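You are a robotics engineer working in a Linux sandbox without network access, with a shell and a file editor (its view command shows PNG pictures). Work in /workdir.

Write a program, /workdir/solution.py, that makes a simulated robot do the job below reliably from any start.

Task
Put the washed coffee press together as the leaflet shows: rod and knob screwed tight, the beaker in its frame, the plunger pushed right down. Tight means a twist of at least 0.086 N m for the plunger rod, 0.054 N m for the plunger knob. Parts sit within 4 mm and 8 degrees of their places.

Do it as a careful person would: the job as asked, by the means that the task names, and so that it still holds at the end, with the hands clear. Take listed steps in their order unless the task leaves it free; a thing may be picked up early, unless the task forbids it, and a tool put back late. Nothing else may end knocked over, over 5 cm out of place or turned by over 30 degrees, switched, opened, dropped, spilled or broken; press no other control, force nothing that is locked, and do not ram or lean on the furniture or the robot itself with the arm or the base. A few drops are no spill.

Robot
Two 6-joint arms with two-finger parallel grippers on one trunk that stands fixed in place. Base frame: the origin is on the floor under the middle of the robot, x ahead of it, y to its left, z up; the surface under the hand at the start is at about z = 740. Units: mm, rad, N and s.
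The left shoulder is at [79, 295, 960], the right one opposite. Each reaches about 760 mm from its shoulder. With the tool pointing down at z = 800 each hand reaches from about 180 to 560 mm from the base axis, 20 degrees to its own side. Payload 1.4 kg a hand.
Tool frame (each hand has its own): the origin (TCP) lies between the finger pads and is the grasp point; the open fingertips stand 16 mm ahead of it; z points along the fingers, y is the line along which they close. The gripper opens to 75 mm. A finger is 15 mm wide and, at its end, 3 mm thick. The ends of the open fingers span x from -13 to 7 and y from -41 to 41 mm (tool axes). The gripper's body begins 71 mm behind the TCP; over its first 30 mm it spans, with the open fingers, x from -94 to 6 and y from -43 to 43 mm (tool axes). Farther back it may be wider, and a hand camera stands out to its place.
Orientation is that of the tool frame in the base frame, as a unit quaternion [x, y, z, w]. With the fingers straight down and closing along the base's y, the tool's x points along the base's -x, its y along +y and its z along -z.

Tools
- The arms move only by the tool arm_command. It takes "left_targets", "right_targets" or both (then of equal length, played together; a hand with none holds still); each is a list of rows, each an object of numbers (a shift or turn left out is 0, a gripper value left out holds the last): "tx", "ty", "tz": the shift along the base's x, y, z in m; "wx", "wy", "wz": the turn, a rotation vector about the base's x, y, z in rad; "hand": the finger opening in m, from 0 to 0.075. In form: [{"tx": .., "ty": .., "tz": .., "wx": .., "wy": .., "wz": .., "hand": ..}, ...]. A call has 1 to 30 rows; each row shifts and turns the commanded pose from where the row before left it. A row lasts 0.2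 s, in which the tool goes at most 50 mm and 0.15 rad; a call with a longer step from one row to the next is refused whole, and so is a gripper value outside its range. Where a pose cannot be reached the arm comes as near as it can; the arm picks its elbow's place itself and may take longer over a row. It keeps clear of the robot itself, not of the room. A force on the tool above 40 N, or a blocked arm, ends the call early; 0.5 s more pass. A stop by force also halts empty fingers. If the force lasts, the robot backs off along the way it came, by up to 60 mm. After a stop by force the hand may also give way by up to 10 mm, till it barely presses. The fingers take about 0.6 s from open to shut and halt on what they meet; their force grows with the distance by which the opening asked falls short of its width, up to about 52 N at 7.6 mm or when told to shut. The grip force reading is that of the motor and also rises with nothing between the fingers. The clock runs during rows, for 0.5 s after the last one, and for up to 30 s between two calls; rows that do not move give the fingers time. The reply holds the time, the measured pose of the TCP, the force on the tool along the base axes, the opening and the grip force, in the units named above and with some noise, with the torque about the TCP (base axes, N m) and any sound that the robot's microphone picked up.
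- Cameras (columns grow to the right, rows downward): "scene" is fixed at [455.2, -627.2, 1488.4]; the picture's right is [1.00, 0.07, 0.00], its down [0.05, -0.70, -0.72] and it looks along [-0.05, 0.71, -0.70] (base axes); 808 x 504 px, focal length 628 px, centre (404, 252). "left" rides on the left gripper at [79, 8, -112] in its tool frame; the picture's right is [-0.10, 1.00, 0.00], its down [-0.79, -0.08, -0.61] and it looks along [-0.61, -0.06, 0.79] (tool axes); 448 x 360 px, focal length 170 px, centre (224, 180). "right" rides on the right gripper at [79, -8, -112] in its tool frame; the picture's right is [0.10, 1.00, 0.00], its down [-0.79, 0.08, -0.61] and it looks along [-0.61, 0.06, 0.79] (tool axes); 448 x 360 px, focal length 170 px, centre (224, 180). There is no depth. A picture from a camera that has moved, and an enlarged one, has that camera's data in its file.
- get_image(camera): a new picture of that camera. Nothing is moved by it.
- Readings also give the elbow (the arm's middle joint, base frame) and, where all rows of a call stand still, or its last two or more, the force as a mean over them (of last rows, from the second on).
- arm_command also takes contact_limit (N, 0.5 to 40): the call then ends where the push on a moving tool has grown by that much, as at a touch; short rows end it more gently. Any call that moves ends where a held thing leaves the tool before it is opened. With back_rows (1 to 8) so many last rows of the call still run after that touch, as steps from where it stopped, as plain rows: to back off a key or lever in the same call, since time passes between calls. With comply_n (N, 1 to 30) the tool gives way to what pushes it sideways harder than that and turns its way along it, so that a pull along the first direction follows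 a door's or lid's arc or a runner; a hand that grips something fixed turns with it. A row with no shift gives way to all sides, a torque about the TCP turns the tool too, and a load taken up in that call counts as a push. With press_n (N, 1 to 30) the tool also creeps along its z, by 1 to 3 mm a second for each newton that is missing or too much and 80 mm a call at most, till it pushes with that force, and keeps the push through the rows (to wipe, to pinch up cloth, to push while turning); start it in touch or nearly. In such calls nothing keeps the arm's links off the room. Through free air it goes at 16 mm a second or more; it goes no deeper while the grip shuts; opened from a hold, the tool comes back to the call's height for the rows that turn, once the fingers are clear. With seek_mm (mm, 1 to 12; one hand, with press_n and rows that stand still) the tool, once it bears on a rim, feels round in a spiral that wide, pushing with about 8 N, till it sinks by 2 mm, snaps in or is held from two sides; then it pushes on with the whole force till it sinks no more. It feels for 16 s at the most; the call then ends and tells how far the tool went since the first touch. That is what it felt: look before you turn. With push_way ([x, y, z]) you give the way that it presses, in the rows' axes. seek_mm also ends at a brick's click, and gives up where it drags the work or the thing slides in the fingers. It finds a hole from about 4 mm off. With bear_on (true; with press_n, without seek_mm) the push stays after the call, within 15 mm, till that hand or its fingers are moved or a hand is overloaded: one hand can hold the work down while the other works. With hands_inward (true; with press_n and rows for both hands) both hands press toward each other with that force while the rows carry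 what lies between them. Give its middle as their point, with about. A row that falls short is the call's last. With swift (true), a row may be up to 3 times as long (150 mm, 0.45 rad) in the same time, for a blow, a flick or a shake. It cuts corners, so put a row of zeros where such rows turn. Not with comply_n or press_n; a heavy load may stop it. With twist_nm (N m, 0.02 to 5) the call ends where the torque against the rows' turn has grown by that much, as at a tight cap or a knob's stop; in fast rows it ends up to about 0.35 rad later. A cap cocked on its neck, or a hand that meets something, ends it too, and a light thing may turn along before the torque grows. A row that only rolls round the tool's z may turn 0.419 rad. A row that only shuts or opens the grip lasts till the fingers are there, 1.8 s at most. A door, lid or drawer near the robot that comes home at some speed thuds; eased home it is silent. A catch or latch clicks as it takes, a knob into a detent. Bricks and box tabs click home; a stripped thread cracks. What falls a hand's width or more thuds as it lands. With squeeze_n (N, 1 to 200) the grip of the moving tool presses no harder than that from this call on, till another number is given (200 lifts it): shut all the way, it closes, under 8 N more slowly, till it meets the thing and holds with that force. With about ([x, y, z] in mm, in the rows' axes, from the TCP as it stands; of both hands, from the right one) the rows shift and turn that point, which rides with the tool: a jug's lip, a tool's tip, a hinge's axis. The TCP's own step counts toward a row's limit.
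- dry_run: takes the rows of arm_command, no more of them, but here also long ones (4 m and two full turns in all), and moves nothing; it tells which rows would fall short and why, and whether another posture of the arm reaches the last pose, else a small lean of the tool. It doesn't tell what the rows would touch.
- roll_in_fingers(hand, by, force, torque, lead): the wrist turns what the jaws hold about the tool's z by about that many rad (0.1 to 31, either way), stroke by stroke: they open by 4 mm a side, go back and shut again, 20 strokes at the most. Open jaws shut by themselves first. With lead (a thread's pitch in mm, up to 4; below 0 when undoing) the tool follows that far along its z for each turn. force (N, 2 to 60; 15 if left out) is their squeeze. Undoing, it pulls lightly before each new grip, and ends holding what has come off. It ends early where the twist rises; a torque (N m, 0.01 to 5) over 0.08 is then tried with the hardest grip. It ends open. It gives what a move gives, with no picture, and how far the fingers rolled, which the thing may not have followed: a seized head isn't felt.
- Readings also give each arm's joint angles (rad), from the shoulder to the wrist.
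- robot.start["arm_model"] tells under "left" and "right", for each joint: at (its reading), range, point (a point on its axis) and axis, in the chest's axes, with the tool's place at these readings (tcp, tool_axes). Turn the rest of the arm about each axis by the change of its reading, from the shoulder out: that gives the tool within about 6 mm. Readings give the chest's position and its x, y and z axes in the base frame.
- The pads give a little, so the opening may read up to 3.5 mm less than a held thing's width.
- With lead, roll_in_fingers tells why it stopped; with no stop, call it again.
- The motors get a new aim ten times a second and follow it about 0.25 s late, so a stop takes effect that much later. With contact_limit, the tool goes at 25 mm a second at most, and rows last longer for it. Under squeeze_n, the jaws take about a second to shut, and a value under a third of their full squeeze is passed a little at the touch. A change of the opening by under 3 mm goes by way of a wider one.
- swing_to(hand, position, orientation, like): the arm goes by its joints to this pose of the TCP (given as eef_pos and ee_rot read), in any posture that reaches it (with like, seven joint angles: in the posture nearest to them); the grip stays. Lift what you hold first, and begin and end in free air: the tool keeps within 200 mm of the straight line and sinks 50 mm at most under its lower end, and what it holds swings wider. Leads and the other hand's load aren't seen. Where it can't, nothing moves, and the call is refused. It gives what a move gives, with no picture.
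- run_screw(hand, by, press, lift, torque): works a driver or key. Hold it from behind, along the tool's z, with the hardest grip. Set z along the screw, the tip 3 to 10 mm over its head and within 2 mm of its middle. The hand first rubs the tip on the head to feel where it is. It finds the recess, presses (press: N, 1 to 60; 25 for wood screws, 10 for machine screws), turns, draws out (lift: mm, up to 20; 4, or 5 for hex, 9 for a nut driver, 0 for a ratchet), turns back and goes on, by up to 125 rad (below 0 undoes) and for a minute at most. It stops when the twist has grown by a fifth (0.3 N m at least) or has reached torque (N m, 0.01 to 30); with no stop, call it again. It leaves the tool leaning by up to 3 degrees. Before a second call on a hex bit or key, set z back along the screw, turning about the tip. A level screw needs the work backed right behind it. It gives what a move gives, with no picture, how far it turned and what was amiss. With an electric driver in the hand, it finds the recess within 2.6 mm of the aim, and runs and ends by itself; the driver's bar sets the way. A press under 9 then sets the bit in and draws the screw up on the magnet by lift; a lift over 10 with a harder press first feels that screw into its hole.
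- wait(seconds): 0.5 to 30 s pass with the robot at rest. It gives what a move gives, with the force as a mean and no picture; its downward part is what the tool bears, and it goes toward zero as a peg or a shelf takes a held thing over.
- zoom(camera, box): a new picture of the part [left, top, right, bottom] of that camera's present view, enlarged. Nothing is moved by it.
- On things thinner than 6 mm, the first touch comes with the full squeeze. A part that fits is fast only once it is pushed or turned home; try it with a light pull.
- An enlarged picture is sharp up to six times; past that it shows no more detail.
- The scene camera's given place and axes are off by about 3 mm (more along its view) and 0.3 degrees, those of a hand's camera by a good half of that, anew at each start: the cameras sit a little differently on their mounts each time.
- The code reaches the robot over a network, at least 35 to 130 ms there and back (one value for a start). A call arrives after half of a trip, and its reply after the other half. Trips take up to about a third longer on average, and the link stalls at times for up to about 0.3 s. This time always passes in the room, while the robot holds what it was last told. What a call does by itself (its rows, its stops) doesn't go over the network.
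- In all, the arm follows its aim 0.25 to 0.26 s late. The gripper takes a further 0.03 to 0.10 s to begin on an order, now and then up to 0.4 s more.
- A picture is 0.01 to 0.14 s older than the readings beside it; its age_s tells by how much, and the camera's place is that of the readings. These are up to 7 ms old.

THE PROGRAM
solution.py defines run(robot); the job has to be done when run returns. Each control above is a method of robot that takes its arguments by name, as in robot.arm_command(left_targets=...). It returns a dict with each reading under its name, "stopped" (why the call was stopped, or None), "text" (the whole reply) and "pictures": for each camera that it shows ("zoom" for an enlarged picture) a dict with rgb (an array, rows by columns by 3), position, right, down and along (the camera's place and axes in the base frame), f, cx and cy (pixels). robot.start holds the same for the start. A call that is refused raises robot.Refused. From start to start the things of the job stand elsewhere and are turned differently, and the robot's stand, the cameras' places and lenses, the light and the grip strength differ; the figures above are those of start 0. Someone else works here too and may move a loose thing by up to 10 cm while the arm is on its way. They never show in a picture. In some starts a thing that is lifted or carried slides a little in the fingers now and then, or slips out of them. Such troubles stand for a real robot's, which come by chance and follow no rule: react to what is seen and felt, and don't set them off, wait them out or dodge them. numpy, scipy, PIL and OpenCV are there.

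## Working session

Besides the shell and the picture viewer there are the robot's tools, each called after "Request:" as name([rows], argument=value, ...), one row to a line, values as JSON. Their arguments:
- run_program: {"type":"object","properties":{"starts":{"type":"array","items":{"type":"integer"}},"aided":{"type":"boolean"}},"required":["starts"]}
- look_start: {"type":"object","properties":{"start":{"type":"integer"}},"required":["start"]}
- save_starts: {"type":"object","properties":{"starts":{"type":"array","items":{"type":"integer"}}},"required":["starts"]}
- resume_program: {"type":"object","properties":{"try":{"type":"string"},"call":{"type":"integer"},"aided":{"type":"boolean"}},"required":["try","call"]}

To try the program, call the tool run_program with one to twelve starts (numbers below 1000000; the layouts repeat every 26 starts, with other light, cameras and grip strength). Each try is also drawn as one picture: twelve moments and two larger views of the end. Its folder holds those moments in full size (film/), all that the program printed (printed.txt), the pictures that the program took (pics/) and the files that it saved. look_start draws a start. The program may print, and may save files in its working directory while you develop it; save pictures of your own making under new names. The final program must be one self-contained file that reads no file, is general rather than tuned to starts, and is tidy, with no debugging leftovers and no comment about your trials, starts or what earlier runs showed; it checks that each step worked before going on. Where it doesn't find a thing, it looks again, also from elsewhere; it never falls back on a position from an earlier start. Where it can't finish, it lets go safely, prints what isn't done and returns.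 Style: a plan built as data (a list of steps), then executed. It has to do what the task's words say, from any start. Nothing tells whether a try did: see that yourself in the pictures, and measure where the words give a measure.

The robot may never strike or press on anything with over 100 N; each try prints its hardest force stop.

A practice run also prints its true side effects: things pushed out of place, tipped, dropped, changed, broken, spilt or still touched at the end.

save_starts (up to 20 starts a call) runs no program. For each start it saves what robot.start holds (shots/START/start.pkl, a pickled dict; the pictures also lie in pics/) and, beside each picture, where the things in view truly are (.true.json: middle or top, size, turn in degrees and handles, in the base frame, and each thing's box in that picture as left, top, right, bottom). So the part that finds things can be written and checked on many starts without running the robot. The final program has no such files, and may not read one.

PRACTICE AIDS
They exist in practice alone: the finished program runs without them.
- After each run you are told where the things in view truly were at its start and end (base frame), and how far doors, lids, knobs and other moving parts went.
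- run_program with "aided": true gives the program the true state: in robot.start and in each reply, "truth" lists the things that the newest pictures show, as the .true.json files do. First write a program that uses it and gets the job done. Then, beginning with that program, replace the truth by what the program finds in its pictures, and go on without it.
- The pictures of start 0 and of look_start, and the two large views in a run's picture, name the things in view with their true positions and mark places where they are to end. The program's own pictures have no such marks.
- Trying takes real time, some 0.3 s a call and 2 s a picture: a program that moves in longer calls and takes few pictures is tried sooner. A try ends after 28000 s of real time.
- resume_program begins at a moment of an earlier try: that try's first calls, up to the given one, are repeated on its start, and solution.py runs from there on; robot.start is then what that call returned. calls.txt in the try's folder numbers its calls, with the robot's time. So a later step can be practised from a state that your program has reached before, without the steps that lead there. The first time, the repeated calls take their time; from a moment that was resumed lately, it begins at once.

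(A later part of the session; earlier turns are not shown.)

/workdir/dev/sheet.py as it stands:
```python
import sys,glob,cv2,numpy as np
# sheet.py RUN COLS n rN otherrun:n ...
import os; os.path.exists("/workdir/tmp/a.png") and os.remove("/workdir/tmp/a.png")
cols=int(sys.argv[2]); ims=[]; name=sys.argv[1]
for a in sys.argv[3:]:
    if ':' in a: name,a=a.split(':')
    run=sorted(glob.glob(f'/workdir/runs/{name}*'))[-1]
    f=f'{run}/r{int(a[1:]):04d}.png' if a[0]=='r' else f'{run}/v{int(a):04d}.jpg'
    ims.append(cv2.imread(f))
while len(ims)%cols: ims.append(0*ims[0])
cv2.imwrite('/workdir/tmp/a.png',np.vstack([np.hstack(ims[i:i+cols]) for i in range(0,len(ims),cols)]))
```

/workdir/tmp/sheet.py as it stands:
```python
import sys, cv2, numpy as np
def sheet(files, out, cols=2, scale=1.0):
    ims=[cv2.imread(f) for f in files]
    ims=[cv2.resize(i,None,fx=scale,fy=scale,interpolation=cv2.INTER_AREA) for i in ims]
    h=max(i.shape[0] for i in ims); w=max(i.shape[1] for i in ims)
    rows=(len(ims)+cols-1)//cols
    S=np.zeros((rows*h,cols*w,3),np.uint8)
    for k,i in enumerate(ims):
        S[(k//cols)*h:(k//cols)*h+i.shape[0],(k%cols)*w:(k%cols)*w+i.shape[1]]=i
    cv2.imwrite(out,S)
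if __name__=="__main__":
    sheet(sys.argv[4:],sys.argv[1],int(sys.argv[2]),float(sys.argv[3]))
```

```bash
cd /workdir; cat src/h_job.py
```

```text
# ---------------------------------------------------------------- handling the parts

@dataclass
class Grip:
    """How a part is held: at which height and how far ahead of the TCP, how wide it is at most there, how hard.

    The hand leans by one of the tilts, and comes and goes the way (up, back). The part can slide down between the
    fingers by slack and still be held.
    """
    height: float
    ahead: float
    width: float
    force: float
    opening: float = OPEN
    tilts: tuple = (0.26, 0.4, 0.55, 0.7, 0.1)
    way: tuple = (1, 0)
    slack: float = 0.0

    def clear(self, distance):
        return distance * np.array(self.way)


@dataclass
class Fitting:
    """How a part goes onto another; heights are on the axis of that other one.

    The part's entry, a height on its own axis, is lined up with the mouth within tolerance and dipped in.
    The hand then takes it further by slide, and its foot ends at seat. The cameras take in span round the mouth.
    """
    part: str
    onto: str
    mouth: float
    seat: float
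    dip: float
    tolerance: float
    entry: float = 0.0
    slide: float = 0.0
    span: float = 45.0


GRIPS = {
    "cross plate": Grip(12.5, 10, 8, 25, opening=34),
    "mesh disc": Grip(0.5, 9, 60.6, 15),
    "spring plate": Grip(1.5, 9, 60, 15),
    "rod": Grip(128, 2, 6, 200, opening=30),
    "lid": Grip(32, 9, 19.3, 25, opening=44, tilts=(0.4, 0.55, 0.26, 0.7)),
    "knob": Grip(12.5, 8, 26.6, 35, opening=52),
    "plunger": Grip(160.5, 5, 26.6, 200, opening=52, tilts=(0.55, 0.7, 0.4, 0.9, 1.1, 1.25)),
    "beaker": Grip(74, 9, 65.8, 35, tilts=(1.22, 1.18, 1.26), way=(0, 1), slack=40),
}
# Where a hand goes to look over the table: x, y towards its own side, z, heading and tilt.
SURVEY = ((310, 140, 1010, -0.2, 0.3), (340, 200, 1010, -0.3, 0.75), (480, 130, 1080, -0.4, 0.6),
          (320, 260, 1000, 0.2, 0.45), (330, 60, 980, -0.5, 0.6), (480, 300, 1080, 0, 0.6),
          (400, 230, 980, -0.7, 0.5), (260, 200, 980, -0.5, 0.1))


class Job(Planner):
    """The steps of the job."""

    def __init__(self, robot):
        super().__init__(robot)
        self.mishaps, self.strokes = (Trouble, robot.Refused, np.linalg.LinAlgError), {}

    def seek(self, things, enough, roam):
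        """Looks over the table from one place after another till all the things have been seen well enough.

        At first they are sought within roam of where they were, then everywhere.
        """
        holder = self.things["frame"]
        for round_, (x, y, z, yaw, tilt) in enumerate(SURVEY):
            for arm in self.arms:
                if arm.held or all(thing.merit > enough for thing in things) and holder.handle is not None:
                    continue
                self.retire(self.other(arm))
                self.travel(arm, pointing([x, y * arm.outward, z], yaw * arm.outward, tilt))
                for box in TILES:
                    view = self.snap(arm, box)
                    for thing in self.standing():
                        self.track(arm, view, thing)
                    self.spot(arm, view, [thing for thing in things if thing.merit > enough], 70)
                    doubtful = [thing for thing in things if thing.merit <= enough]
                    self.spot(arm, view, doubtful, roam if round_ < 3 else np.inf)
                    view.pose = arm.eye
                    self.note_wood(view)
                    if holder.known and holder.handle is None:
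                        self.find_handle(view)
        missing = [thing.name for thing in things if not thing.known]
        if missing:
            raise Trouble("could not find the " + ", the ".join(missing))

    def pair(self, fit):
        return self.things[fit.part], self.things[fit.onto]

    # ---- taking and leaving

    @staticmethod
    def lies_flat(thing):
        """Whether a thing lies so low that only the very fingertips can take it."""
        return GRIPS[thing.name].height < 5 and thing.foot[2] < TABLE + 13

    def grasp(self, thing, foot, tilt):
        """A tool pose that holds the thing, were its foot there; it is still to be turned about the upright."""
        grip = GRIPS[thing.name]
        return pointing(foot + Z * grip.height, 0, tilt) @ frame(-Z * (15 if self.lies_flat(thing) else grip.ahead))

    def delivery(self, arm, thing, tool, goal, near, slide):
        """The best turn, as (cost, pose), of a tool pose that holds a thing at the goal, slides it and leaves it."""
        grip = GRIPS[thing.name]
        gap = self.gauge(arm, grip.width + 10, [thing, *near], (thing, inv(tool) @ frame(goal)), alone=True)
        return self.stance(arm, tool, goal, gap, [(30 + grip.slack, 0), (-slide, 0), grip.clear(45) - [slide, 0]])

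    def choose_grasp(self, thing, goal, near, slide):
        """The arm and tool pose that best take the thing, and then can put its foot at the goal."""
        grip, best = GRIPS[thing.name], (np.inf, None, None)
        for arm, (rank, tilt) in product(self.arms, enumerate(grip.tilts)):
            if arm.held or 0.3 * rank > best[0]:
                continue
            gap = self.gauge(arm, grip.opening, [thing, thing.base or thing], alone=True)
            tool = self.grasp(thing, thing.foot, tilt)
            cost, pose = self.stance(arm, tool, thing.foot, gap, [(30, 0), grip.clear(55)])
            if cost + 0.3 * rank < best[0]:
                cost += 0.3 * rank + self.delivery(arm, thing, self.grasp(thing, goal, tilt), goal, near, slide)[0]
                best = min(best, (cost, arm, pose), key=lambda choice: choice[0])
        if best[1] is None:
            raise Trouble(f"no way to take the {thing.name}")
        return best[1:]

    def relocate(self, arm, thing):
        """Searches, from where an arm is, for a thing that is not where it was."""
        thing.merit = 0.0
        self.belief.loosen(thing.index, spread(4, 0, 0))
        self.belief.loosen(arm.play, 2 * PLAY)
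        view = self.snap(arm, [74, 0, 374, 241])
        if not (self.track(arm, view, thing) or self.spot(arm, view, [thing], 130)):
            raise Trouble(f"the {thing.name} is not where it was")

    def pick(self, thing, goal, near=(), slide=0.0):
        """Takes a thing up so that it can be brought to the goal; gives the arm that holds it."""
        grip = GRIPS[thing.name]
        for _ in range(4):
            if thing.holder:
                break
            arm, pose = self.choose_grasp(thing, goal, near, slide)
            offset = inv(frame(thing.foot)) @ pose
            self.retire(self.other(arm))
            self.travel(arm, lifted(pose, *grip.clear(55)))
            arm.grip(grip.opening)
            if not self.look(arm, thing)[0] or norm(difference(frame(thing.foot) @ offset, pose)) > 20:
                self.relocate(arm, thing)
                continue
            arm.glide(lifted(frame(thing.foot) @ offset, *grip.clear(12 + 20 * grip.way[1])))
            if self.look(arm, thing)[0]:
                self.close_on(arm, thing, frame(thing.foot) @ offset)
            if not thing.holder:
                arm.grip(grip.opening)
                arm.glide(lifted(frame(thing.foot) @ offset, *grip.clear(55)))
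        if not thing.holder:
            raise Trouble(f"could not take the {thing.name}")
        return thing.holder

    def close_on(self, arm, thing, pose):
        """Goes to a tool pose, shuts the fingers on a thing and lifts it, if they hold it."""
        grip = GRIPS[thing.name]
        arm.reach(lifted(pose, 4 * self.lies_flat(thing)))
        if self.lies_flat(thing):
            arm.glide(pose, 3, push=3, touch=True)
        arm.grip(0, grip.force)
        if self.between(arm, thing):
            local, thing.origin = inv(arm.tool) @ thing.pose, thing.foot
            local[1, 3] -= apply(local, Z * grip.height)[1]
            thing.put(local, [1.5, 0.8, 1.5, 0.02, 0.05, 0.02], arm)
            arm.held = thing
            arm.glide(lifted(arm.tool, 30), 6)
            self.check_hold(arm)

    @staticmethod
    def between(arm, thing):
        """Whether the fingers stand as wide as the thing."""
        return -4.8 < arm.opening - GRIPS[thing.name].width < 0

    def check_hold(self, arm):
        if not self.between(arm, arm.held):
            raise Trouble(f"the {arm.held.name} is out of the hand")

    def release(self, arm):
        arm.send([arm.rest()])
        arm.grip(min(GRIPS[arm.held.name].width + 18, OPEN))
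        arm.held.rest, arm.held.fallen, arm.held = 0.0, False, None

    @staticmethod
    def upright(arm):
        """The tool pose that stands an arm's load upright on its foot."""
        return spun(arm.tool, arm.held.foot, lean_between(arm.held.axis, Z))

    def carry(self, arm, goal, near=(), slide=0.0):
        """Brings an arm's load, upright, to a little above the place where its foot is to be."""
        thing = arm.held
        self.retire(self.other(arm))
        tool = frame(goal - thing.foot) @ self.upright(arm)
        pose = self.delivery(arm, thing, tool, goal, near, slide)[1]
        if pose is None:
            raise Trouble(f"no way to bring the {thing.name} to its place")
        self.travel(arm, lifted(pose, 30 + GRIPS[thing.name].slack))

    def lower(self, arm, place, push=0.0):
        """Takes an arm's load down, upright, till its foot is at a place; the push sets in on the way."""
        thing = arm.held
        path = arm.line(arm.tool, frame(place - thing.foot) @ self.upright(arm), 5)
        if path is None:
            raise Trouble(f"the {arm.side} arm cannot lower the {thing.name}")
        arm.follow(path, np.linspace(0, push, len(path)), touch=True)

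    def set_down(self, arm, place):
        thing = arm.held
        self.carry(arm, place)
        self.look(arm, thing)
        self.lower(arm, place - Z * 2)
        place = thing.foot
        self.release(arm)
        thing.stand(place, 2, thing)
        arm.glide(lifted(arm.tool, *GRIPS[thing.name].clear(45)))
        if not self.look(arm, thing)[0]:
            raise Trouble(f"the {thing.name} does not stand where it was put")

    # ---- putting one part on another

    def watch(self, arm, target, fit, covered=False):
        """Measures an arm's load and its target with both cameras; a covered target need not show."""
        thing, eyes = arm.held, (self.other(arm), arm)
        for span in (fit.span, 200, 200):
            seen = np.any([self.look(eye, target, thing, near=target.point(fit.mouth), span=span) for eye in eyes], 0)
            self.check_hold(arm)
            if seen[1] and (seen[0] or covered):
                return
            self.belief.loosen(target.index, spread(3, 0, 0) * ~seen[0])
            self.belief.loosen(thing.index, spread(3, 3, 0.1) * ~seen[1])
        raise Trouble(f"lost sight of the {(target if seen[1] else thing).name}")

    def align(self, arm, target, fit, hover=9.0):
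        """Holds the load so that the shoulder alone can take its entry to the mouth; gives how far it is above."""
        thing = arm.held
        for _ in range(12):
            self.watch(arm, target, fit)
            point, goal = thing.point(fit.entry), target.point(fit.mouth)
            way, lean = arm.posture.jacobian(point)[:3, 1], lean_between(thing.axis, target.axis)
            above = (point - goal)[2]
            miss = norm(point - goal - way * above / way[2])
            if norm(lean) > 0.04 or miss > 5 or not 3 < above < hover + 7:
                arm.glide(frame(goal + way * hover / way[2] - point) @ spun(arm.tool, point, lean), 6)
            elif miss > fit.tolerance:
                arm.trim(point, goal, way, fit.tolerance / 2)
            else:
                return above
        raise Trouble(f"could not line the {thing.name} up")

    def entered(self, arm, target, fit):
        """Whether the entry of an arm's load is seen to be dipped into the target's mouth."""
        thing = arm.held
        self.belief.loosen(target.index, spread(2, 0, 0))
        self.belief.loosen(thing.index, [0.5, 0.2, 0.5, 0.01, 0.03, 0.01])
        self.watch(arm, target, fit, covered=True)
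        offset = thing.point(fit.entry) - target.point(fit.mouth)
        inside = offset[2] < -0.6 * fit.dip and norm(offset[:2]) < 28 and thing.axis[2] > 0.985
        if inside:
            target.stand(thing.point(fit.entry), 1.5, thing)
        return inside

    def post(self, watcher, target, height, across=None):
        """Brings a camera to where it sees a target's axis about a height."""
        around = 8 * np.array([0 * X, X, -X, Y, -Y])
        points = np.vstack([target.point(height + up) + around for up in (-8, 0, 10, 25)])
        self.travel(watcher, self.lookout(watcher, points, [target], across))

    def present(self, thing, target, fit):
        """Holds a thing over its target, with the other hand's camera looking on; gives the arm that holds it."""
        arm = self.pick(thing, target.point(fit.mouth - fit.entry), [target], fit.slide)
        watcher = self.other(arm)
        self.carry(arm, target.point(fit.mouth - fit.entry), [target], fit.slide)
        self.look(arm, thing, target)
        self.post(watcher, target, fit.mouth, target.foot - arm.eye[:3, 3])
        self.orient(watcher, target)
        if GRIPS[thing.name].slack:
            self.look(watcher, thing)
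        return arm

    def dip(self, arm, target, fit):
        """Lines an arm's load up and dips its entry into the target's mouth."""
        descent = self.align(arm, target, fit) + fit.dip + 3
        arm.descend(arm.held.point(fit.entry), descent)

    def insert(self, fit):
        """Takes a part and dips it onto or into its target till it is seen to be in; gives the arm that holds it."""
        thing, target = self.pair(fit)
        arm = self.present(thing, target, fit)
        tries = (lambda: self.dip(arm, target, fit), lambda: arm.descend(thing.point(fit.entry), 6),
                 lambda: arm.wiggle(thing.point(fit.entry), 3))
        for _ in range(4):
            for move in tries:
                move()
                if self.entered(arm, target, fit):
                    return arm
            arm.glide(lifted(arm.tool, 14), 6)
        raise Trouble(f"the {thing.name} does not go onto the {target.name}")

    def slide(self, arm, base, fit, push):
        """Takes a load that has entered its base on down, harder if it sticks; the base centres itself on it."""
        thing, end = arm.held, fit.mouth - fit.entry - fit.slide
        for force in (push, 1.5 * push + 3, 2 * push + 4):
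            with suppress(Trouble):
                self.lower(arm, base.point(end), force)
            base.stand(thing.foot, 2, thing)
            if (thing.foot - base.foot)[2] < end + 3 + 5 * (push == 0) or not self.between(arm, thing):
                break

    def leave(self, arm, base, level):
        """Lets a part go on its base and draws the hand off."""
        thing = arm.held
        self.release(arm)
        thing.mount(base, level, 2)
        arm.glide(lifted(arm.tool, *GRIPS[thing.name].clear(max(45, base.point(base.height + 35)[2] - arm.tool[2, 3]))))

    def measure(self, eyes, thing, doubt):
        """Measures the level at which a thing sits on its base; tells whether it was seen."""
        base = thing.base
        base.stand(base.foot, 2, base)
        thing.mount(base, thing.level, doubt)
        seen = np.any([self.look(eye, base, thing, near=thing.foot, span=2.5 * base.height) for eye in eyes], 0)[1]
        thing.level = (thing.foot - base.foot)[2]
        return seen

    def confirm(self, fit, leeway=2.5):
        """Makes sure, if need be from other places, that a part is down at its seat, and adds it to its base."""
        thing, base = self.pair(fit)
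        for watcher in (None, *self.arms):
            if watcher:
                self.retire(self.other(watcher))
                self.post(watcher, base, fit.seat + thing.height / 2)
            thing.level = fit.seat
            eyes = [eye for eye in self.arms if norm(eye.eye[:3, 3] - thing.point(thing.height)) < 400]
            if eyes and self.measure(eyes, thing, leeway) and thing.level < fit.seat + leeway:
                return thing.merge(fit.seat)
        raise Trouble(f"the {thing.name} is not seen to be down on the {base.name}")

    @staticmethod
    def stroke(arm, path, push):
        """Turns through true joint angles, pushing down harder towards the end; gives the twist there."""
        arm.send(arm.leads(path, np.interp(np.arange(len(path))[::-1], [3, 7], [push, 7])), swift=True)
        twist = arm.twist
        arm.send([arm.rest()])
        return twist

    def hangs(self, arm, base, level):
        """Whether a base is seen to hang from an arm's load, whose foot is at that level on it."""
        thing, place = arm.held, base.foot
        for doubt in (1, 2.5):
            deviation = spread(doubt + 0.015 * level, 1.5, 0.02 * doubt)
            base.put(thing.pose @ frame(-Z * level), deviation, like=thing.jacobian())
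            view = self.snap(arm, self.window(arm, [base], 3))
            self.track(arm, view, thing)
            if self.track(arm, view, base, 0.34 if "lid" in base.parts else 0.26):
                return True
        base.stand(place, 6)
        return False

    def carry_hanging(self, arm, base, level):
        """Brings a base that hangs from an arm's load to a little above a free place."""
        thing, own, place = arm.held, arm.held.parts, self.free_place(base)
        thing.parts, base.known = {**own, **{name: foot - level for name, foot in base.parts.items()}}, False
        try:
            self.carry(arm, place + Z * level)
        finally:
            thing.parts = own

    def choose_winding(self, thing, base):
        """The arm and tool pose that turn a thing on its base with the longest strokes."""
        best = 0.0, None, None
        for tilt, arm in product((0.26, 0.4, 0.55, 0.7), self.arms):
            gap = self.gauge(arm, GRIPS[thing.name].width + 18, [thing, base], alone=True)
            pose = self.stance(arm, self.grasp(thing, thing.foot, tilt), thing.foot, gap, [(45, 0)])[1]
            if pose is not None:
                angle = np.ptp(self.sweep(arm, pose, thing.foot, gap, arm.swing(pose, thing.foot)))
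                at_hand = norm(arm.tool[:3, 3] - pose[:3, 3]) < 80
                best = max(best, (angle - tilt + 0.3 * at_hand, arm, pose), key=lambda way: way[0])
        if best[1] is None:
            raise Trouble(f"no way to turn the {thing.name}")
        return best[1:]

    # ---- the steps; each can be taken up again after a mishap

    def survey(self):
        """Finds all the parts; their places tell where the drying board lies and the leaflet leans behind them."""
        self.seek(list(self.things.values()), 1.4, np.inf)
        mesh, rod = (self.things[name].foot for name in ("mesh disc", "rod"))
        self.fixtures = [(*place[:2], 62, TABLE + 8) for place in np.linspace(mesh, rod, 4)]
        self.fixtures += [(*self.things[name].foot[:2], 26, TABLE + 18) for name in ("mesh disc", "spring plate")]
        rear = unit((rod - mesh)[:2])
        last = max((thing.foot[:2] for thing in self.standing()), key=rear.dot)
        self.fixtures += [(*(last + rear * (2000 + back)), 2000, TABLE + top)
                          for back, top in ((80, 90), (130, 180), (180, 270))]

    def make_room(self):
        """Stands the cross plate where both hands can work on it."""
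        base = self.things["cross plate"]
        place = self.free_place(base)
        if base.holder or base.fallen or norm(place - base.foot) > 1:
            self.set_down(self.pick(base, place), place)

    def stack(self, fit, push=0.0):
        """Puts a part onto or into another, takes it down as far as the hand can go, and lets it settle.

        A part that is still in the hand after a mishap, and may have slid far, is first put back to be gripped anew.
        """
        thing, base = self.pair(fit)
        if thing.holder and GRIPS[thing.name].slack:
            with suppress(Trouble):
                self.set_down(thing.holder, thing.origin)
        if not thing.holder and norm((thing.foot - base.foot)[:2]) < 5:
            thing.mount(base, fit.seat, 2)
        if not thing.base:
            arm = self.insert(fit)
            if fit.slide:
                self.slide(arm, base, fit, push)
                if (thing.point(fit.entry) - base.foot)[2] > fit.mouth - 20:
                    raise Trouble(f"the {thing.name} sticks at the mouth of the {base.name}")
            self.leave(arm, base, fit.seat)
        self.confirm(fit)

    def start_thread(self, fit):
        """Sets a part on its thread, turns it back and then forward, tries it with a light pull, and lets it go."""
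        (thing, base), level = self.pair(fit), fit.mouth - fit.dip
        if thing.base:
            return
        arm = thing.holder
        if arm and self.hangs(arm, base, level):
            self.carry_hanging(arm, base, level)
        else:
            arm = self.present(thing, base, fit)
            self.dip(arm, base, fit)
            self.retire(self.other(arm))
            tool, centre, gap = self.upright(arm), thing.foot, self.gauge(arm, arm.opening + 18, [thing, base])
            first, last = self.sweep(arm, tool, centre, gap, arm.swing(tool, centre))
            last = np.clip(first - 1.2, last, arm.swing(tool, centre))
            arm.follow(arm.arc(tool, centre, min(first, last + 1.6)), 3, touch=True)
            self.stroke(arm, arm.arc(tool, centre, last), 7)
            arm.glide(lifted(arm.tool, 25), 6)
            if not self.hangs(arm, base, level):
                raise Trouble(f"the {thing.name} has not caught the thread")
        self.lower(arm, np.r_[thing.foot[:2], TABLE + level - 2])
        base.stand(thing.foot, 3, thing)
        self.leave(arm, base, level)

    def tighten(self, fit, tight, push, slips=np.inf):
        """Screws a part down, stroke by stroke, till it is at its seat and the twist has grown well beyond tight.

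        A part that a later step will tighten further is left when the fingers have slipped on it so many times there.
        """
        (thing, base), grip, strokes = self.pair(fit), GRIPS[fit.part], self.strokes.setdefault(fit.part, [])
        thing.mount(base, thing.level, 1.5)
        arm, pose = self.choose_winding(thing, base)
        offset, middle = inv(frame(thing.foot)) @ pose, arm.swing(pose, thing.foot)
        self.retire(self.other(arm))
        self.travel(arm, lifted(pose, 40))
        arm.grip(grip.width + 18)
        if not self.measure([arm], thing, 1.5):
            raise Trouble(f"the {thing.name} is not seen on its thread")
        arm.glide(frame(thing.foot) @ offset)
        while len(strokes) < 60:
            gap = self.gauge(arm, arm.opening, [thing, base])
            first, last = self.sweep(arm, frame(thing.foot) @ offset, thing.foot, gap, middle)
            arm.follow(arm.arc(frame(thing.foot) @ offset, thing.foot, first), swift=True)
            if not (self.measure([arm], thing, 1) or self.measure([arm], thing, 2)):
                raise Trouble(f"the {thing.name} is not seen on its thread")
            pose = arm.swung(frame(thing.foot) @ offset, thing.foot, first)
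            if norm(difference(pose, arm.tool)[:3]) > 2.5:
                arm.reach(pose, 2.5)
            arm.grip(0, grip.force)
            if not self.between(arm, thing):
                raise Trouble(f"the fingers missed the {thing.name}")
            strokes.append((thing.level, self.stroke(arm, arm.arc(arm.tool, thing.point(grip.height), last), push)))
            arm.grip(grip.width + 18)
            levels, twists = np.transpose(strokes)
            rises = np.sort(twists[levels < fit.seat + 1.5] - np.median(twists[:6]))
            if len(rises) > slips or len(rises) > 1 and rises[-2:].mean() > 1.25 * tight:
                arm.follow(arm.arc(frame(thing.foot) @ offset, thing.foot, middle), swift=True)
                arm.glide(lifted(arm.tool, 40))
                return self.confirm(fit)
        raise Trouble(f"the {thing.name} does not get tight")

    def sink_plunger(self, fit, push):
        """Puts the plunger into the beaker and pushes it to the bottom; the lid stays behind on the rim."""
        plunger, beaker = self.pair(fit)
        plunger.name = "plunger"
        if not plunger.base:
            self.insert(fit)
            plunger.base, plunger.parts = beaker, {name: plunger.parts[name] for name in ("rod", "knob")}
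            beaker.parts["lid"] = fit.mouth - 12.5
        elif not plunger.holder:
            plunger.mount(beaker, plunger.level, 3)
            self.pick(plunger, beaker.point(fit.seat), [beaker])
        arm = plunger.holder
        self.slide(arm, beaker, fit, push)
        self.leave(arm, beaker, fit.seat)
        self.confirm(fit)

    def withdraw(self):
        """Takes both hands clear of the work."""
        for arm in sorted(self.arms, key=lambda arm: -arm.tool[2, 3]):
            self.retire(arm)

    # ---- when a step goes wrong

    def recover(self):
        """Notes what has been dropped, takes both hands clear, and looks again where everything stands."""
        for arm in self.arms:
            with suppress(*self.mishaps):
                arm.send([arm.rest()] * 3)
                if arm.held and not self.between(arm, arm.held):
                    arm.held.rest, arm.held.fallen = arm.held.shape.rest / 3, True
                    arm.held.stand(arm.held.foot, 30)
                    arm.held = None
                if not arm.held:
                    arm.grip(min(arm.opening + 18, OPEN))
                for _ in range(3):
                    if arm.held or self.gauge(arm, arm.opening)(arm.true_angles) < 40:
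                        arm.glide(lifted(arm.tool, 14), 6, touch=True)
        for thing in self.standing():
            if thing.base:
                thing.merge(thing.level)
        if self.fixtures:
            loose = [thing for thing in self.things.values() if not thing.holder and not thing.base]
            for thing in loose:
                thing.merit = 0.0
            self.seek(loose, 0.6, 130)

    def attempt(self, step, arguments):
        """Does a step, anew if it goes wrong; gives what was wrong the last time if it never works."""
        for _ in range(6):
            try:
                return step(self, *arguments)
            except self.mishaps as mishap:
                reason = str(mishap)
            with suppress(*self.mishaps):
                self.recover()
        return reason

    def give_up(self):
        """Puts down what the hands hold, where there is room or else where it was, and takes them clear."""
        for arm, back in product(self.arms, (False, True)):
            with suppress(*self.mishaps):
                if arm.held:
                    self.set_down(arm, arm.held.origin if back else self.free_place(arm.held))
        with suppress(*self.mishaps):
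            self.withdraw()
```

```bash
cd /workdir; sed -n 1150,1400p runs/042_start109/log.txt | cut -c1-220
```

```text
[728] grasp beaker left tilt 1.22 [-59.1  61.8  76.7 -28.4   0.   -0. ]
[731]   travel l [ 375.9 -228.1  817.1] miss [-2.1 -2.4  0.2 -0.3 -0.1 -0.2]
[732]   grip l 75.0 -> 74.5
[733]    l beaker ok q0.48 n277 s1.8 sd2.2 [ 0.   0.1 -0. ]
[734]   glide l miss [-2.3 -0.2 -3.7  0.5  0.4 -0.1]
[735]    l beaker ok q0.44 n252 s1.2 sd1.8 [-0.  -0.1 -0. ]
[735] INJECT slide
[736]   glide l miss [-2.2 -1.5 -3.3  0.4  0.3 -0.2]
[737]   nudge [ 0.2 12.4 16.1] [ 1.4 -0.1  0.5 10.2 13.1 -0. ]
[738]   nudge [0.  1.6 8.8] [-0.3 -0.1 -0.2 -0.1  5.1 -0. ]
[739]   grip l 0 -> 67.7
[740]   grip l 75.0 -> 75.1
[741]   glide l miss [ 1.7 -3.1  6.6 -0.8 -0.5  0.2]
[741] grasp beaker left tilt 1.22 [-59.1  61.9  76.7 -28.4  -0.   -0. ]
[743]   travel l [ 375.9 -228.2  817.1] miss [-4.   1.  -1.3  0.2  0.2 -0.4]
[744]   grip l 75.0 -> 75.1
[745]    l beaker ok q0.47 n276 s1.3 sd1.9 [0.  0.1 0. ]
[746]   glide l miss [-1.9 -0.1 -1.5  0.2  0.1 -0.1]
[747]    l beaker ok q0.44 n244 s0.7 sd1.8 [0. 0. 0.]
[748]   glide l miss [-2.3 -0.1 -2.   0.3  0.2 -0.1]
[749]   nudge [ 0.1  9.  12. ] [ 1.7 -1.3  1.1 10.6 16.1  1. ]
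[750]   grip l 0 -> 64.9
[751]   glide l miss [ 1.6 -3.5 12.9 -1.4 -0.9  0. ]
[753]   travel l [506.2 -81.  960.1] miss [ 1.7 -4.7  8.9 -0.7 -1.1 -0. ]
[754]    l beaker ok q0.53 n104 s1.2 sd2.1 [ 0.3 -0.5 -1.4]
[754]    l frame NO - sd2.1 
[754]    spot l []
[756]   travel r [ 355.8 -152.1  992.5] miss [-0.2  1.9 -0.9  0.1  0.   0.1]
[757]    r frame ok q0.65 n233 s0.9 sd2.4 [ 0.  0. -0.]
[758]    r beaker ok q0.49 n263 s2.0 sd1.8 [-0.6  0.6 -0.7]
[759]    r frame ok q0.64 n172 s1.0 sd0.2 [ 0.  0. -0.]
[759]    r beaker ok q0.57 n77 s1.5 sd0.3 [0.6 0.9 0.1]
[760]    l frame NO - sd1.1 
[760]    l beaker ok q0.51 n75 s1.2 sd0.5 [ 0.1 -0.  -0. ]
[760]  rel [-2.8  6.7 59. ] lean [-0.2 -1.7]
[761]   glide l miss [ 0.2  0.   0.1 -0.6 -0.4 -0.2]
[762]    r frame ok q0.65 n104 s1.0 sd0.2 [ 0.  0. -0.]
[762]    r beaker ok q0.58 n86 s1.8 sd1.7 [ 0.7  1.8 -0.1]
[763]    l frame ok q0.77 n77 s2.2 sd1.2 [ 0.  -0.2 -0. ]
[763]    l beaker ok q0.56 n79 s1.7 sd0.5 [ 0.   0.  -0.1]
[763]  rel [0.5 2.  8.4] lean [-0.5 -0.6]
[764]   nudge [ -0.2 -20.5   9.9] [  0.7  -0.   -0.2 -11.1   4.8  -1.9]
[765]   nudge [-0.1 -9.4  5. ] [-0.   0.4 -1.2 -0.6  0.1 -0. ]
[766]   nudge [-0.1 -6.8  4.6] [ 0.8 -0.1 -0.3 -0.1  0.  -0. ]
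[767]   nudge [-0.1 -6.8  6.8] [ 0.2  0.4 -0.  -2.   4.9  0. ]
[768]   nudge [-0.  -4.4  1.7] [-1.1 -0.1 -0.1 -0.   0.  -0. ]
[769]   nudge [-0.  -3.4 -1.7] [ 0.1 -0.1  0.1 -7.  -7.  -0. ]
[770]    r frame ok q0.64 n115 s1.2 sd0.2 [ 0.  0. -0.]
[770]    r beaker ok q0.57 n78 s1.4 sd1.3 [-0.   0.4 -0.4]
[771]    l frame ok q0.72 n95 s0.8 sd0.9 [ 0. -0. -0.]
[771]    l beaker ok q0.54 n72 s1.4 sd0.5 [ 0.  0. -0.]
[771]  rel [ 3.7 -1.2 13.1] lean [0.3 0.5]
[772]   nudge [0.  2.1 5.8] [ 0.7  0.   0.   0.   7.1 -0. ]
[773]   nudge [0.  2.2 0.2] [-0.8 -0.1 -0.1  1.9 -0.1  0. ]
[774]   nudge [ 0.   1.2 -2.3] [ 0.5 -0.  -0.  -0.  -1.9 -0. ]
[775]    r frame ok q0.65 n112 s1.2 sd0.1 [ 0.  0. -0.]
[775]    r beaker ok q0.57 n77 s1.0 sd0.9 [-0.1  0.  -0.1]
[776]    l frame ok q0.71 n95 s0.7 sd0.8 [ 0. -0. -0.]
[776]    l beaker ok q0.53 n71 s1.4 sd0.4 [0. 0. 0.]
[776]  rel [ 2.5 -1.9 13.1] lean [0.3 0.4]
[776] aligned 13.1
[776] INJECT lostbeaker
[776] TROUBLE injected ['stack', 'insert', '<lambda>', 'dip']
[776] RECOVER
[778]   glide l miss [ 1.5 -0.4  6.  -0.4 -0.6  0.1]
[779]   glide l miss [ 0.6 -0.8  4.9 -0.4 -0.6 -0. ]
[780]   glide l miss [ 0.7 -0.3  4.7 -0.4 -0.6  0. ]
[782]   grip r 62.5 -> 62.3
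[785]   travel r [ 310. -140. 1010.] miss [-0.9  1.2 -0.2  0.1 -0.3  0.2]
[786]    r frame ok q0.66 n233 s0.6 sd2.2 [0. 0. 0.]
[786]    spot r [('frame', 511, -89, 1.0)]
[787]    r frame ok q0.65 n233 s0.4 sd0.3 [ 0. -0. -0.]
[787]    spot r [('frame', 511, -89, 1.9)]
[791]   travel l [ 403.8 -275.8  888.5] miss [ 0.1  2.2 -1.4  0.5  0.1 -0.3]
[792]    l beaker ok q0.48 n99 s1.6 sd0.4 [0. 0. 0.]
[795]   grip l 75.0 -> 74.8
[796]   glide l miss [-0.5  0.8  0.   0.4  0.2 -0.1]
[797]    l beaker ok q0.45 n273 s1.0 sd3.2 [-0.3  0.4  0. ]
[797] grasp beaker left tilt 1.22 [-59.2  61.8  76.8 -28.5   0.    0. ]
[799]   travel l [ 375.  -228.5  817.1] miss [-1.3  1.2 -0.8  0.5  0.1 -0.1]
[800]   grip l 75.0 -> 74.8
[801]    l beaker ok q0.48 n273 s1.2 sd1.8 [-0.1 -0.   0. ]
[802]   glide l miss [-0.9  1.  -5.8  0.6  0.4 -0. ]
[803]    l beaker ok q0.45 n252 s0.9 sd2.0 [-0.3  0.1 -0. ]
[804]   glide l miss [-0.7  0.4 -1.   0.3  0.2  0. ]
[805]   nudge [0.1 4.6 2.2] [ 1.2 -0.8  0.2  4.1  5.7  0.1]
[806]   grip l 0 -> 65.4
[807]   glide l miss [ 0.4 -2.9 12.  -1.3 -0.8 -0. ]
[809]   travel l [506.6 -81.4 960.2] miss [-2.   0.5 -4.5  0.3  0.7  0.2]
[810]    l beaker NO q0.24 n116 s-1.0 sd2.1 
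[810]    l frame NO - sd2.0 
[810]    spot l []
[812]   travel r [ 356.1 -152.2  992.5] miss [ 1.  -0.3 -0.5 -0.2 -0.1 -0. ]
[813]    r frame ok q0.63 n233 s1.0 sd2.4 [-0.  0. -0.]
[814]    r beaker NO q0.19 n218 s-1.0 sd4.8 
[814]    refit beaker False [0. 0. 0.]
[815]    r frame ok q0.64 n171 s0.9 sd0.2 [ 0.  0. -0.]
[815]    r beaker NO q0.26 n90 s-1.0 sd4.8 
[815]    refit beaker False [0. 0. 0.]
[816]    l frame NO - sd2.0 
[816]    spot l []
[816]    l beaker NO q0.19 n97 s-1.0 sd2.1 
[816] TROUBLE the beaker is out of the hand ['<lambda>', 'dip', 'align', 'watch', 'check_hold']
[816] RECOVER
[818]   grip l 75.0 -> 75.3
[819]   TEXT heard: thud
[820]   grip r 75.0 -> 75.0
[823]   travel l [ 310.  140. 1010.] miss [ 0.6 -0.3 -3.6  0.4  0.8  0. ]
[824]    l frame NO q0.26 n105 s-1.0 sd2.4 
[824]    l beaker NO q0.21 n55 s-1.0 sd30.3 
[824]    spot l []
[825]    l frame NO - sd2.4 
[825]    l beaker NO - sd30.3 
[825]    spot l []
[828]   travel r [ 310. -140. 1010.] miss [-2.9 -2.2  0.1 -0.4  0.4  0.2]
[829]    r frame NO q0.19 n131 s-1.0 sd2.1 
[829]    r beaker NO q0.23 n174 s-1.0 sd30.3 
[829]    spot r []
[830]    r frame NO q0.17 n131 s-1.0 sd2.1 
[830]    r beaker NO q0.25 n133 s-1.0 sd30.3 
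[830]    spot r []
[833]   travel l [ 340.  200. 1010.] miss [ 0.7 -0.4 -0.2 -0.   0.2  0.1]
[834]    l frame NO q0.21 n131 s-1.0 sd2.7 
[834]    l beaker NO q0.22 n364 s-1.0 sd30.3 
[834]    spot l []
[835]    l frame NO - sd2.7 
[835]    l beaker NO - sd30.3 
[835]    spot l []
[838]   travel r [ 340. -200. 1010.] miss [ 0.4  0.1 -0.3 -0.2 -0.3  0.3]
[839]    r frame NO - sd2.3 
[839]    r beaker NO q0.37 n83 s-1.0 sd30.3 
[839]    spot r []
[840]    r frame NO q0.16 n113 s-1.0 sd2.3 
[840]    r beaker NO q0.24 n352 s-1.0 sd30.3 
[840]    spot r []
[843]   travel l [ 480.  130. 1080.] miss [-1.2  1.4 -0.2  0.1  0.1 -0.1]
[844]    l frame NO q0.22 n129 s-1.0 sd2.4 
[844]    l beaker NO q0.21 n361 s-1.0 sd30.3 
[844]    spot l []
[845]    l frame NO - sd2.4 
[845]    l beaker NO - sd30.3 
[845]    spot l []
[848]   travel r [ 480. -130. 1080.] miss [ 0.7 -1.1 -0.2 -0.3  0.2 -0.3]
[849]    r frame NO - sd2.2 
[849]    r beaker NO q0.41 n80 s-1.0 sd30.3 
[849]    spot r []
[850]    r frame NO q0.06 n40 s-1.0 sd2.2 
[850]    r beaker NO q0.16 n272 s-1.0 sd30.3 
[850]    spot r []
[853]   travel l [ 320.  260. 1000.] miss [ 0.3 -0.6 -0.8  0.2 -0.   0.1]
[854]    l frame NO q0.15 n111 s-1.0 sd2.8 
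[854]    l beaker NO q0.28 n124 s-1.0 sd30.3 
[854]    spot l []
[855]    l frame NO - sd2.8 
[855]    l beaker NO - sd30.3 
[855]    spot l []
[858]   travel r [ 320. -260. 1000.] miss [-1.2 -0.6  0.4 -0.1 -0.   0. ]
[859]    r frame NO - sd2.4 
[859]    r beaker NO - sd30.3 
[859]    spot r []
[860]    r frame NO q0.19 n120 s-1.0 sd2.4 
[860]    r beaker NO q0.21 n366 s-1.0 sd30.3 
[860]    spot r []
[863]   travel l [330.  60. 980.] miss [-1.7 -0.1  0.7 -0.1 -0.1 -0.4]
[864]    l frame NO q0.22 n119 s-1.0 sd2.3 
[864]    l beaker NO q0.27 n366 s-1.0 sd30.3 
[864]    spot l []
[865]    l frame NO q0.16 n65 s-1.0 sd2.3 
[865]    l beaker NO q0.30 n285 s-1.0 sd30.3 
[865]    spot l []
[868]   travel r [330. -60. 980.] miss [ 0.7  1.3  0.9  0.   0.1 -0.3]
[869]    r frame NO q0.18 n126 s-1.0 sd2.1 
[869]    r beaker NO q0.19 n362 s-1.0 sd30.3 
[869]    spot r []
[870]    r frame NO - sd2.1 
[870]    r beaker NO - sd30.3 
[870]    spot r []
[873]   travel l [ 480.  300. 1080.] miss [-0.5 -1.4  1.3 -0.1 -0.2 -0.1]
[874]    l frame NO - sd2.7 
[874]    l beaker NO - sd30.3 
[874]    spot l []
[875]    l frame NO - sd2.7 
[875]    l beaker NO - sd30.3 
[875]    spot l []
[878]   travel r [ 480. -300. 1080.] miss [-2.8  2.2 -1.9  0.1  0.2  0.1]
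[879]    r frame NO - sd2.4 
[879]    r beaker NO - sd30.3 
[879]    spot r []
[880]    r frame NO q0.04 n34 s-1.0 sd2.4 
[880]    r beaker NO q0.11 n263 s-1.0 sd30.3 
[880]    spot r []
[883]   travel l [400. 230. 980.] miss [-1.4 -2.1 -0.6 -0.   0.1 -0.2]
[884]    l frame NO q0.19 n99 s-1.0 sd2.4 
[884]    l beaker NO q0.27 n48 s-1.0 sd30.3 
[884]    spot l []
[885]    l frame NO - sd2.4 
[885]    l beaker NO - sd30.3 
[885]    spot l []
[888]   travel r [ 400. -230.  980.] miss [ 1.   1.5  0.9 -0.1 -0.1  0.5]
[889]    r frame NO q0.19 n66 s-1.0 sd2.0 
[889]    r beaker NO q0.30 n124 s-1.0 sd30.3 
[889]    spot r []
[890]    r frame NO q0.17 n129 s-1.0 sd2.0 
[890]    r beaker NO q0.24 n305 s-1.0 sd30.3 
[890]    spot r []
[893]   travel l [260. 200. 980.] miss [ 0.9 -0.4  0.7 -0.1 -0.3 -0.1]
[894]    l frame NO - sd2.5 
[894]    l beaker NO - sd30.3 
[894]    spot l []
[895]    l frame NO - sd2.5 
[895]    l beaker NO - sd30.3 
[895]    spot l []
[898]   travel r [ 260. -200.  980.] miss [ 0.3 -0.2 -0.1 -0.4 -0.2 -0. ]
[899]    r frame NO - sd2.2 
[899]    r beaker NO q0.07 n31 s-1.0 sd30.3 
[899]    spot r []
[900]    r frame NO - sd2.2 
[900]    r beaker NO - sd30.3 
[900]    spot r []
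[901]    r frame NO q0.14 n130 s-1.0 sd2.8 
[901]    spot r []
[901]    r beaker NO q0.19 n163 s-1.0 sd3.2 
[901]    spot r []
[901] level beaker False 5.5 [511.2 -88.5]
[904]   travel l [471.8 -64.5 971. ] miss [ 1.6  0.6  0.2 -0.3 -0.2  0.2]
[905]    l frame NO q0.16 n76 s-1.0 sd3.4 
[905]    spot l []
[905]    l beaker NO q0.15 n293 s-1.0 sd3.5 
[905]    spot l []
[905] level beaker False 5.5 [511.2 -88.5]
[908]   travel r [ 465.2 -101.2  970.6] miss [ 3.1  0.4  1.4  0.3 -0.3 -0. ]
[909]    r frame NO q0.14 n90 s-1.0 sd3.8 
[909]    spot r []
[909]    r beaker NO q0.17 n325 s-1.0 sd3.9 
[909]    spot r []
[909] level beaker False 5.5 [511.2 -88.5]
[909] TROUBLE the beaker is not seen to be down on the frame ['_run_module_as_main', '_run_code', '<module>', 'stack', 'confirm']
[909] RECOVER
[911]   grip l 75.0 -> 75.3
[913]   grip r 75.0 -> 75.0
[916]   travel l [ 310.  140. 1010.] miss [-1.8  1.  -0.3  0.2  0.2 -0.2]
[917]    l frame NO q0.22 n139 s-1.0 sd4.0 
[917]    spot l []
[918]    l frame NO - sd4.0 
[918]    spot l []
[921]   travel r [ 310. -140. 1010.] miss [ 0.3 -0.2  1.  -0.1  0.2  0.1]
[922]    r frame NO q0.19 n306 s-1.0 sd3.9 
[922]    spot r []
[923]    r frame NO q0.19 n291 s-1.0 sd3.9 
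[923]    spot r []
[926]   travel l [ 340.  200. 1010.] miss [-1.1 -0.6  0.4 -0.1 -0.1 -0. ]
```

```bash
cd /workdir; cat src/f_scene.py; cat dev/inject.py
```

```text
# ---------------------------------------------------------------- keeping track of the things

# The halves of a hand camera's picture that look past the fingers, the course (out, up) of the frame's handle,
# the corners of the area to search, and a grid on the table's plane.
TILES = ([20, 0, 244, 180], [204, 0, 428, 180])
HANDLE = ((48, 88), (56, 97), (66, 98), (73, 88), (75, 72), (75, 56))
REGION = np.array([[200, -480], [740, 480]])
CELLS = np.moveaxis(np.mgrid[140:740:6, -480:480:6, TABLE:TABLE + 1][..., 0], 0, -1)


class Scene:
    """Both arms, the things on the table, and the ways of looking at them."""

    def __init__(self, robot):
        self.robot, self.belief = robot, Belief()
        self.arms = [Arm(robot, side, self.belief) for side in ("left", "right")]
        self.things = {name: Thing(self.belief, name) for name in SHAPES}
        self.fixtures, self.wood = [], np.zeros(CELLS.shape[:2])

    def other(self, arm):
        return self.arms[arm is self.arms[0]]

    def standing(self, but=()):
        return [thing for thing in self.things.values() if thing.known and not thing.holder and thing not in but]

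    def snap(self, arm, box):
        picture = self.robot.zoom(camera=arm.side, box=[float(edge) for edge in box])["pictures"]["zoom"]
        return View(picture, arm.eye, arm.tone)

    def cover(self, thing):
        """A function that tells which points the hands or the other things hide from an eye."""
        hands = [(arm.opening, inv(arm.tool)) for arm in self.arms]
        others = [([(a, b, foot + low, foot + high) for shape, foot in other.stack for a, b, low, high in shape.solids],
                   inv(other.pose)) for other in self.things.values() if other.known and other is not thing]

        def hidden(points, eye):
            masks = [hidden_by_hand(opening, apply(back, points), apply(back, eye)) for opening, back in hands]
            masks += [hidden_by_solids(solids, apply(back, points), apply(back, eye), 0.4) for solids, back in others]
            return np.any(masks, 0)
        return hidden

    def doubt(self, arm, thing):
        """The covariance of a thing's pose against an arm's camera, and its deviation across the view."""
        jacobian = thing.jacobian() - arm.jacobian(thing.foot, of_camera=True)
        covariance = jacobian @ self.belief.covariance @ jacobian.T
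        middle = thing.point(thing.height / 2)
        ray = unit(middle - arm.eye[:3, 3])
        across = (np.eye(3) - np.outer(ray, ray)) @ np.c_[np.eye(3), np.cross(np.eye(3), middle - thing.foot).T]
        return covariance, np.sqrt(np.linalg.eigvalsh(across @ covariance @ across.T).max())

    def accept(self, arm, eye, thing, fit, limit=4.5):
        """Takes a fit, made from the camera pose eye, into the belief unless it is too far from what is expected."""
        middle = np.average(fit.points, axis=0, weights=fit.weights)
        ray, lean = middle - eye[:3, 3], 0.006 + 0.8 / max(np.ptp(fit.points @ fit.pose[:3, 2]), 25)
        flaws = np.c_[0.008 * np.r_[ray, 0, 0, 0], np.eye(6, 3) * (0.08 + 0.0004 * norm(ray)),
                      lean * np.r_[np.cross(np.eye(3), fit.pose[:3, 3] - middle).T, np.eye(3)],
                      np.r_[0, 0, 0, fit.pose[:3, 2]]]
        into = np.kron(np.eye(2), eye[:3, :3].T)
        noise, seen = into @ (fit.covariance + flaws @ flaws.T) @ into.T, inv(eye) @ fit.pose

        def model():
            jacobian = thing.jacobian() - arm.jacobian(thing.foot, of_camera=True)
            return difference(seen, inv(arm.eye) @ thing.pose), np.kron(np.eye(2), arm.eye[:3, :3].T) @ jacobian

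        if self.belief.surprise(model, noise) > limit:
            return False
        self.belief.update(model, noise)
        return True

    def track(self, arm, view, thing, least=0.32):
        """Measures a thing near its expected pose; tells whether at least that share of its outline shows there."""
        view.pose = arm.eye
        covariance, across = self.doubt(arm, thing)
        covariance = 4 * covariance + np.diag(spread(0.5, 0.5, 0.005) ** 2)
        hidden = self.cover(thing)
        fits = [view.fit(thing.stack, thing.pose, covariance, np.clip(2.5 * across, 0.8, 3), hidden)]
        if across > 1.5 or not fits[0] or fits[0].quality < 0.5:
            fits += [view.fit(thing.stack, frame(shift) @ thing.pose, covariance, 1.4, hidden)
                     for shift in view.shifts(thing.stack, thing.pose, across + 1, hidden, 2)]
        fits = sorted(filter(None, fits), key=lambda fit: -fit.quality)
        enough = max(np.interp(across, [3, 8], [least, least + 0.18]), 0.8 * fits[0].quality if fits else 0)
        return any(self.accept(arm, view.pose, thing, fit) for fit in fits if fit.quality > enough)

    def refit(self, arm, view, thing):
        """Searches a view for the other hand's load, which may have slid and turned between the pads."""
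        tool, hidden = thing.holder.tool, self.cover(thing)
        poses = [frame(-Z * drop) @ spun(thing.pose, tool[:3, 3], tool[:3, 1] * tilt)
                 for drop, tilt in product(np.arange(0, thing.height / 4, 14), np.linspace(-0.24, 0.24, 7))]
        fits = [view.fit(thing.stack, frame(shift) @ pose, np.diag(spread(6, 6, 0.05) ** 2), 2, hidden)
                for pose in poses for shift in view.shifts(thing.stack, pose, 5, hidden, 1)]
        fit = max(filter(None, fits), key=lambda fit: fit.quality, default=None)
        if not fit or fit.quality < (0.62 if thing.name == "beaker" else 0.75) * thing.shape.quality:
            return False
        self.belief.loosen(thing.index, difference(inv(tool) @ fit.pose, thing.local) * [1, 0, 1, 0, 1, 0])
        return self.accept(arm, view.pose, thing, fit)

    def search(self, view, thing, roam):
        """Likely poses of a standing thing in a view, within roam of its place, as (merit, fit)."""
        low, high = REGION
        if thing.known:
            low, high = np.maximum(low, thing.foot[:2] - roam), np.minimum(high, thing.foot[:2] + roam)
        hidden = self.cover(thing)
        shape, rise = thing.face
        for likeness, place in view.candidates(shape, TABLE + thing.rest + rise, low, high, 3):
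            place = place - Z * rise
            ray = place + Z * thing.height / 2 - view.eye
            fits = [view.fit(thing.stack, frame(place + ray * depth), np.diag(spread(20, 20, 0.03) ** 2), 3.5, hidden)
                    for depth in (0, -0.06, 0.06)]
            fit = max(filter(None, fits), key=lambda fit: fit.quality, default=None)
            if fit and fit.quality > 0.38:
                yield min(likeness, 1) * min(fit.quality / thing.shape.quality, 1.05), fit

    def spot(self, arm, view, things, roam=np.inf):
        """Searches a view for things, the best matches first, and gives those that it found.

        Each sighting adds to a thing's merit; a match elsewhere counts only if it has more merit than that.
        """
        view.pose, found = arm.eye, []
        finds = [(merit - 0.2 * (thing.name == "beaker"), merit, thing, fit)
                 for thing in things for merit, fit in self.search(view, thing, roam) if merit > 0.68]
        for _, merit, thing, fit in sorted(finds, key=lambda find: -find[0]):
            place = apply(arm.eye @ inv(view.pose), fit.pose[:3, 3])
            rivals = [other for other in self.standing([thing]) if not (thing.fallen or other.fallen)
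                      and norm((other.foot - place)[:2]) < 0.8 * (other.shape.radius + thing.shape.radius)]
            if thing in found or any(other in found or other.merit > merit for other in rivals):
                continue
            if thing.known and self.accept(arm, view.pose, thing, fit):
                thing.merit += merit
            elif merit > thing.merit and self.adopt(arm, view.pose, thing, fit, place):
                thing.merit = merit
            else:
                continue
            found.append(thing)
            for other in rivals:
                other.known, other.merit = False, 0.0
        return found

    def adopt(self, arm, eye, thing, fit, place):
        """Takes a fit as a thing's new place, if the thing can stand there at the size that it shows."""
        before = self.belief.mean.copy(), self.belief.covariance.copy(), thing.axes, thing.known
        thing.stand(place, 60)
        if self.accept(arm, eye, thing, fit):
            thing.handle = None
            return True
        self.belief.mean, self.belief.covariance, thing.axes, thing.known = before
        return False

    def find_handle(self, view):
        """Finds which way the frame's black handle points, if the view shows it."""
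        holder = self.things["frame"]
        angles = np.linspace(0, 2 * np.pi, 120, endpoint=False)
        headings = np.c_[np.cos(angles), np.sin(angles), 0 * angles]
        points = holder.foot + np.array([headings * out + Z * up for out, up in HANDLE]).transpose(1, 0, 2)
        seen = ~self.cover(holder)(points.reshape(-1, 3), view.eye).reshape(points.shape[:2])
        score = (view.sample(view.dark, view.project(points)) * seen).mean(1)
        score = (score + np.roll(score, 1) + np.roll(score, -1)) / 3
        if score.max() > 0.6:
            holder.handle = headings[score.argmax()]

    def note_wood(self, view):
        """Lets a view vote for the cells of the table's plane that it shows as wood, and against the others."""
        pixels = view.project(CELLS)
        self.wood += (view.sample(view.inside, pixels) > 0.99) * np.where(view.sample(view.cool, pixels) < 0.07, 1, -3)

    def table(self):
        """The outline of as much of the table as has been seen."""
        return cv2.convexHull(np.float32(CELLS[cv2.erode(np.uint8(self.wood > 0), np.ones((3, 3))) > 0, :2]))

    def window(self, arm, things, margin, near=None, span=45):
        """The part of an arm's picture that shows the things, or what of them is within span of the point near."""
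        back, low, high = inv(arm.eye), [], []
        for thing in things:
            balls = thing.balls(thing.pose)
            if near is not None:
                distance = norm(balls[:, :3] - near, axis=1)
                balls = balls[distance < max(span, distance.min() + 28)]
            local = apply(back, balls[:, :3])
            depth = np.maximum(local[:, 2:], 20)
            pixels = arm.size / 2 + arm.focal * local[:, :2] / depth
            room = arm.focal * (balls[:, 3:] + margin + 2 * self.doubt(arm, thing)[1]) / depth * 1.2
            low.append((pixels - room).min(0))
            high.append((pixels + room).max(0))
        low, high = np.clip(np.min(low, 0), 0, arm.size), np.clip(np.max(high, 0), 0, arm.size)
        half = arm.size / 2 * np.clip(((high - low) / arm.size).max(), 1 / 6, 1)
        centre = np.clip((low + high) / 2, half, arm.size - half)
        return np.r_[centre - half, centre + half]

    def look(self, arm, *things, **part):
        """Measures things in one enlarged picture; tells for each whether it was seen."""
        view = self.snap(arm, self.window(arm, things, 3, **part))

        def search(thing):
            if thing.holder:
                return thing.holder is not arm and self.refit(arm, view, thing)
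            return self.doubt(arm, thing)[1] > 2 and bool(self.spot(arm, view, [thing], 25))
        return [self.track(arm, view, thing) or search(thing) for thing in things]

    def orient(self, arm, target):
        """Lets a camera that has just come measure the whole of a target and the things round it."""
        around = [thing for thing in self.standing() if norm(thing.foot - target.foot) < 170]
        view = self.snap(arm, self.window(arm, around if self.doubt(arm, target)[1] > 3 else [target], 0))
        for thing in sorted(around, key=lambda thing: -thing.shape.quality):
            self.track(arm, view, thing)


"""Deliberate faults, to exercise the recoveries."""
from harness import *
import press as P
from press import *
once=set()
def first(k):
    if k in once: return False
    once.add(k); log('INJECT',k); return True
def slid(mm):
    f=Job.close_on
    def g(s,arm,t,pose):
        if t.name=='beaker' and first('slide'):
            f(s,arm,t,lifted(pose,mm))
            if t.holder: s.belief.mean[t.index][:3]+=arm.tool[:3,:3].T@(Z*mm)
        else: f(s,arm,t,pose)
    Job.close_on=g
def not_hanging(name):
    f=Job.hangs
    def g(s,arm,base,level):
        p=base.foot
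        if arm.held.name==name and first('hangs'): base.stand(p,6); return False
        return f(s,arm,base,level)
    Job.hangs=g
def lost(name):
    f=Job.align
    def g(s,arm,*a,**k):
        r=f(s,arm,*a,**k)
        if arm.held.name==name and first('lost'+name): raise Trouble('injected')
        return r
    Job.align=g
```

```bash
cd /workdir; ls runs/042_start109 | head -20; cat runs/042_start109/calls.txt | sed -n 800,822p | cut -c1-250; python3 dev/sheet.py 042_start109 3 803 810 813 814 815 816
```

```text
calls.txt
film
film.png
log.txt
pics
printed.txt
r0004.png
r0005.png
r0009.png
r0010.png
r0014.png
r0015.png
r0019.png
r0020.png
r0024.png
r0025.png
r0029.png
r0030.png
r0034.png
r0035.png
800 1402.6 s arm_command
801 1402.7 s zoom
802 1404.9 s arm_command
803 1405.0 s zoom
804 1407.3 s arm_command
805 1408.3 s arm_command
806 1410.0 s arm_command
807 1412.7 s arm_command
808 1421.8 s arm_command
809 1422.6 s swing_to
810 1422.7 s zoom
811 1427.7 s arm_command
812 1428.5 s swing_to
813 1428.6 s zoom
814 1429.0 s zoom
815 1432.0 s zoom
816 1435.2 s zoom
817 1436.7 s arm_command
818 1437.8 s arm_command
819 1439.0 s arm_command
820 1440.0 s arm_command
821 1444.2 s arm_command
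822 1449.6 s arm_command
```

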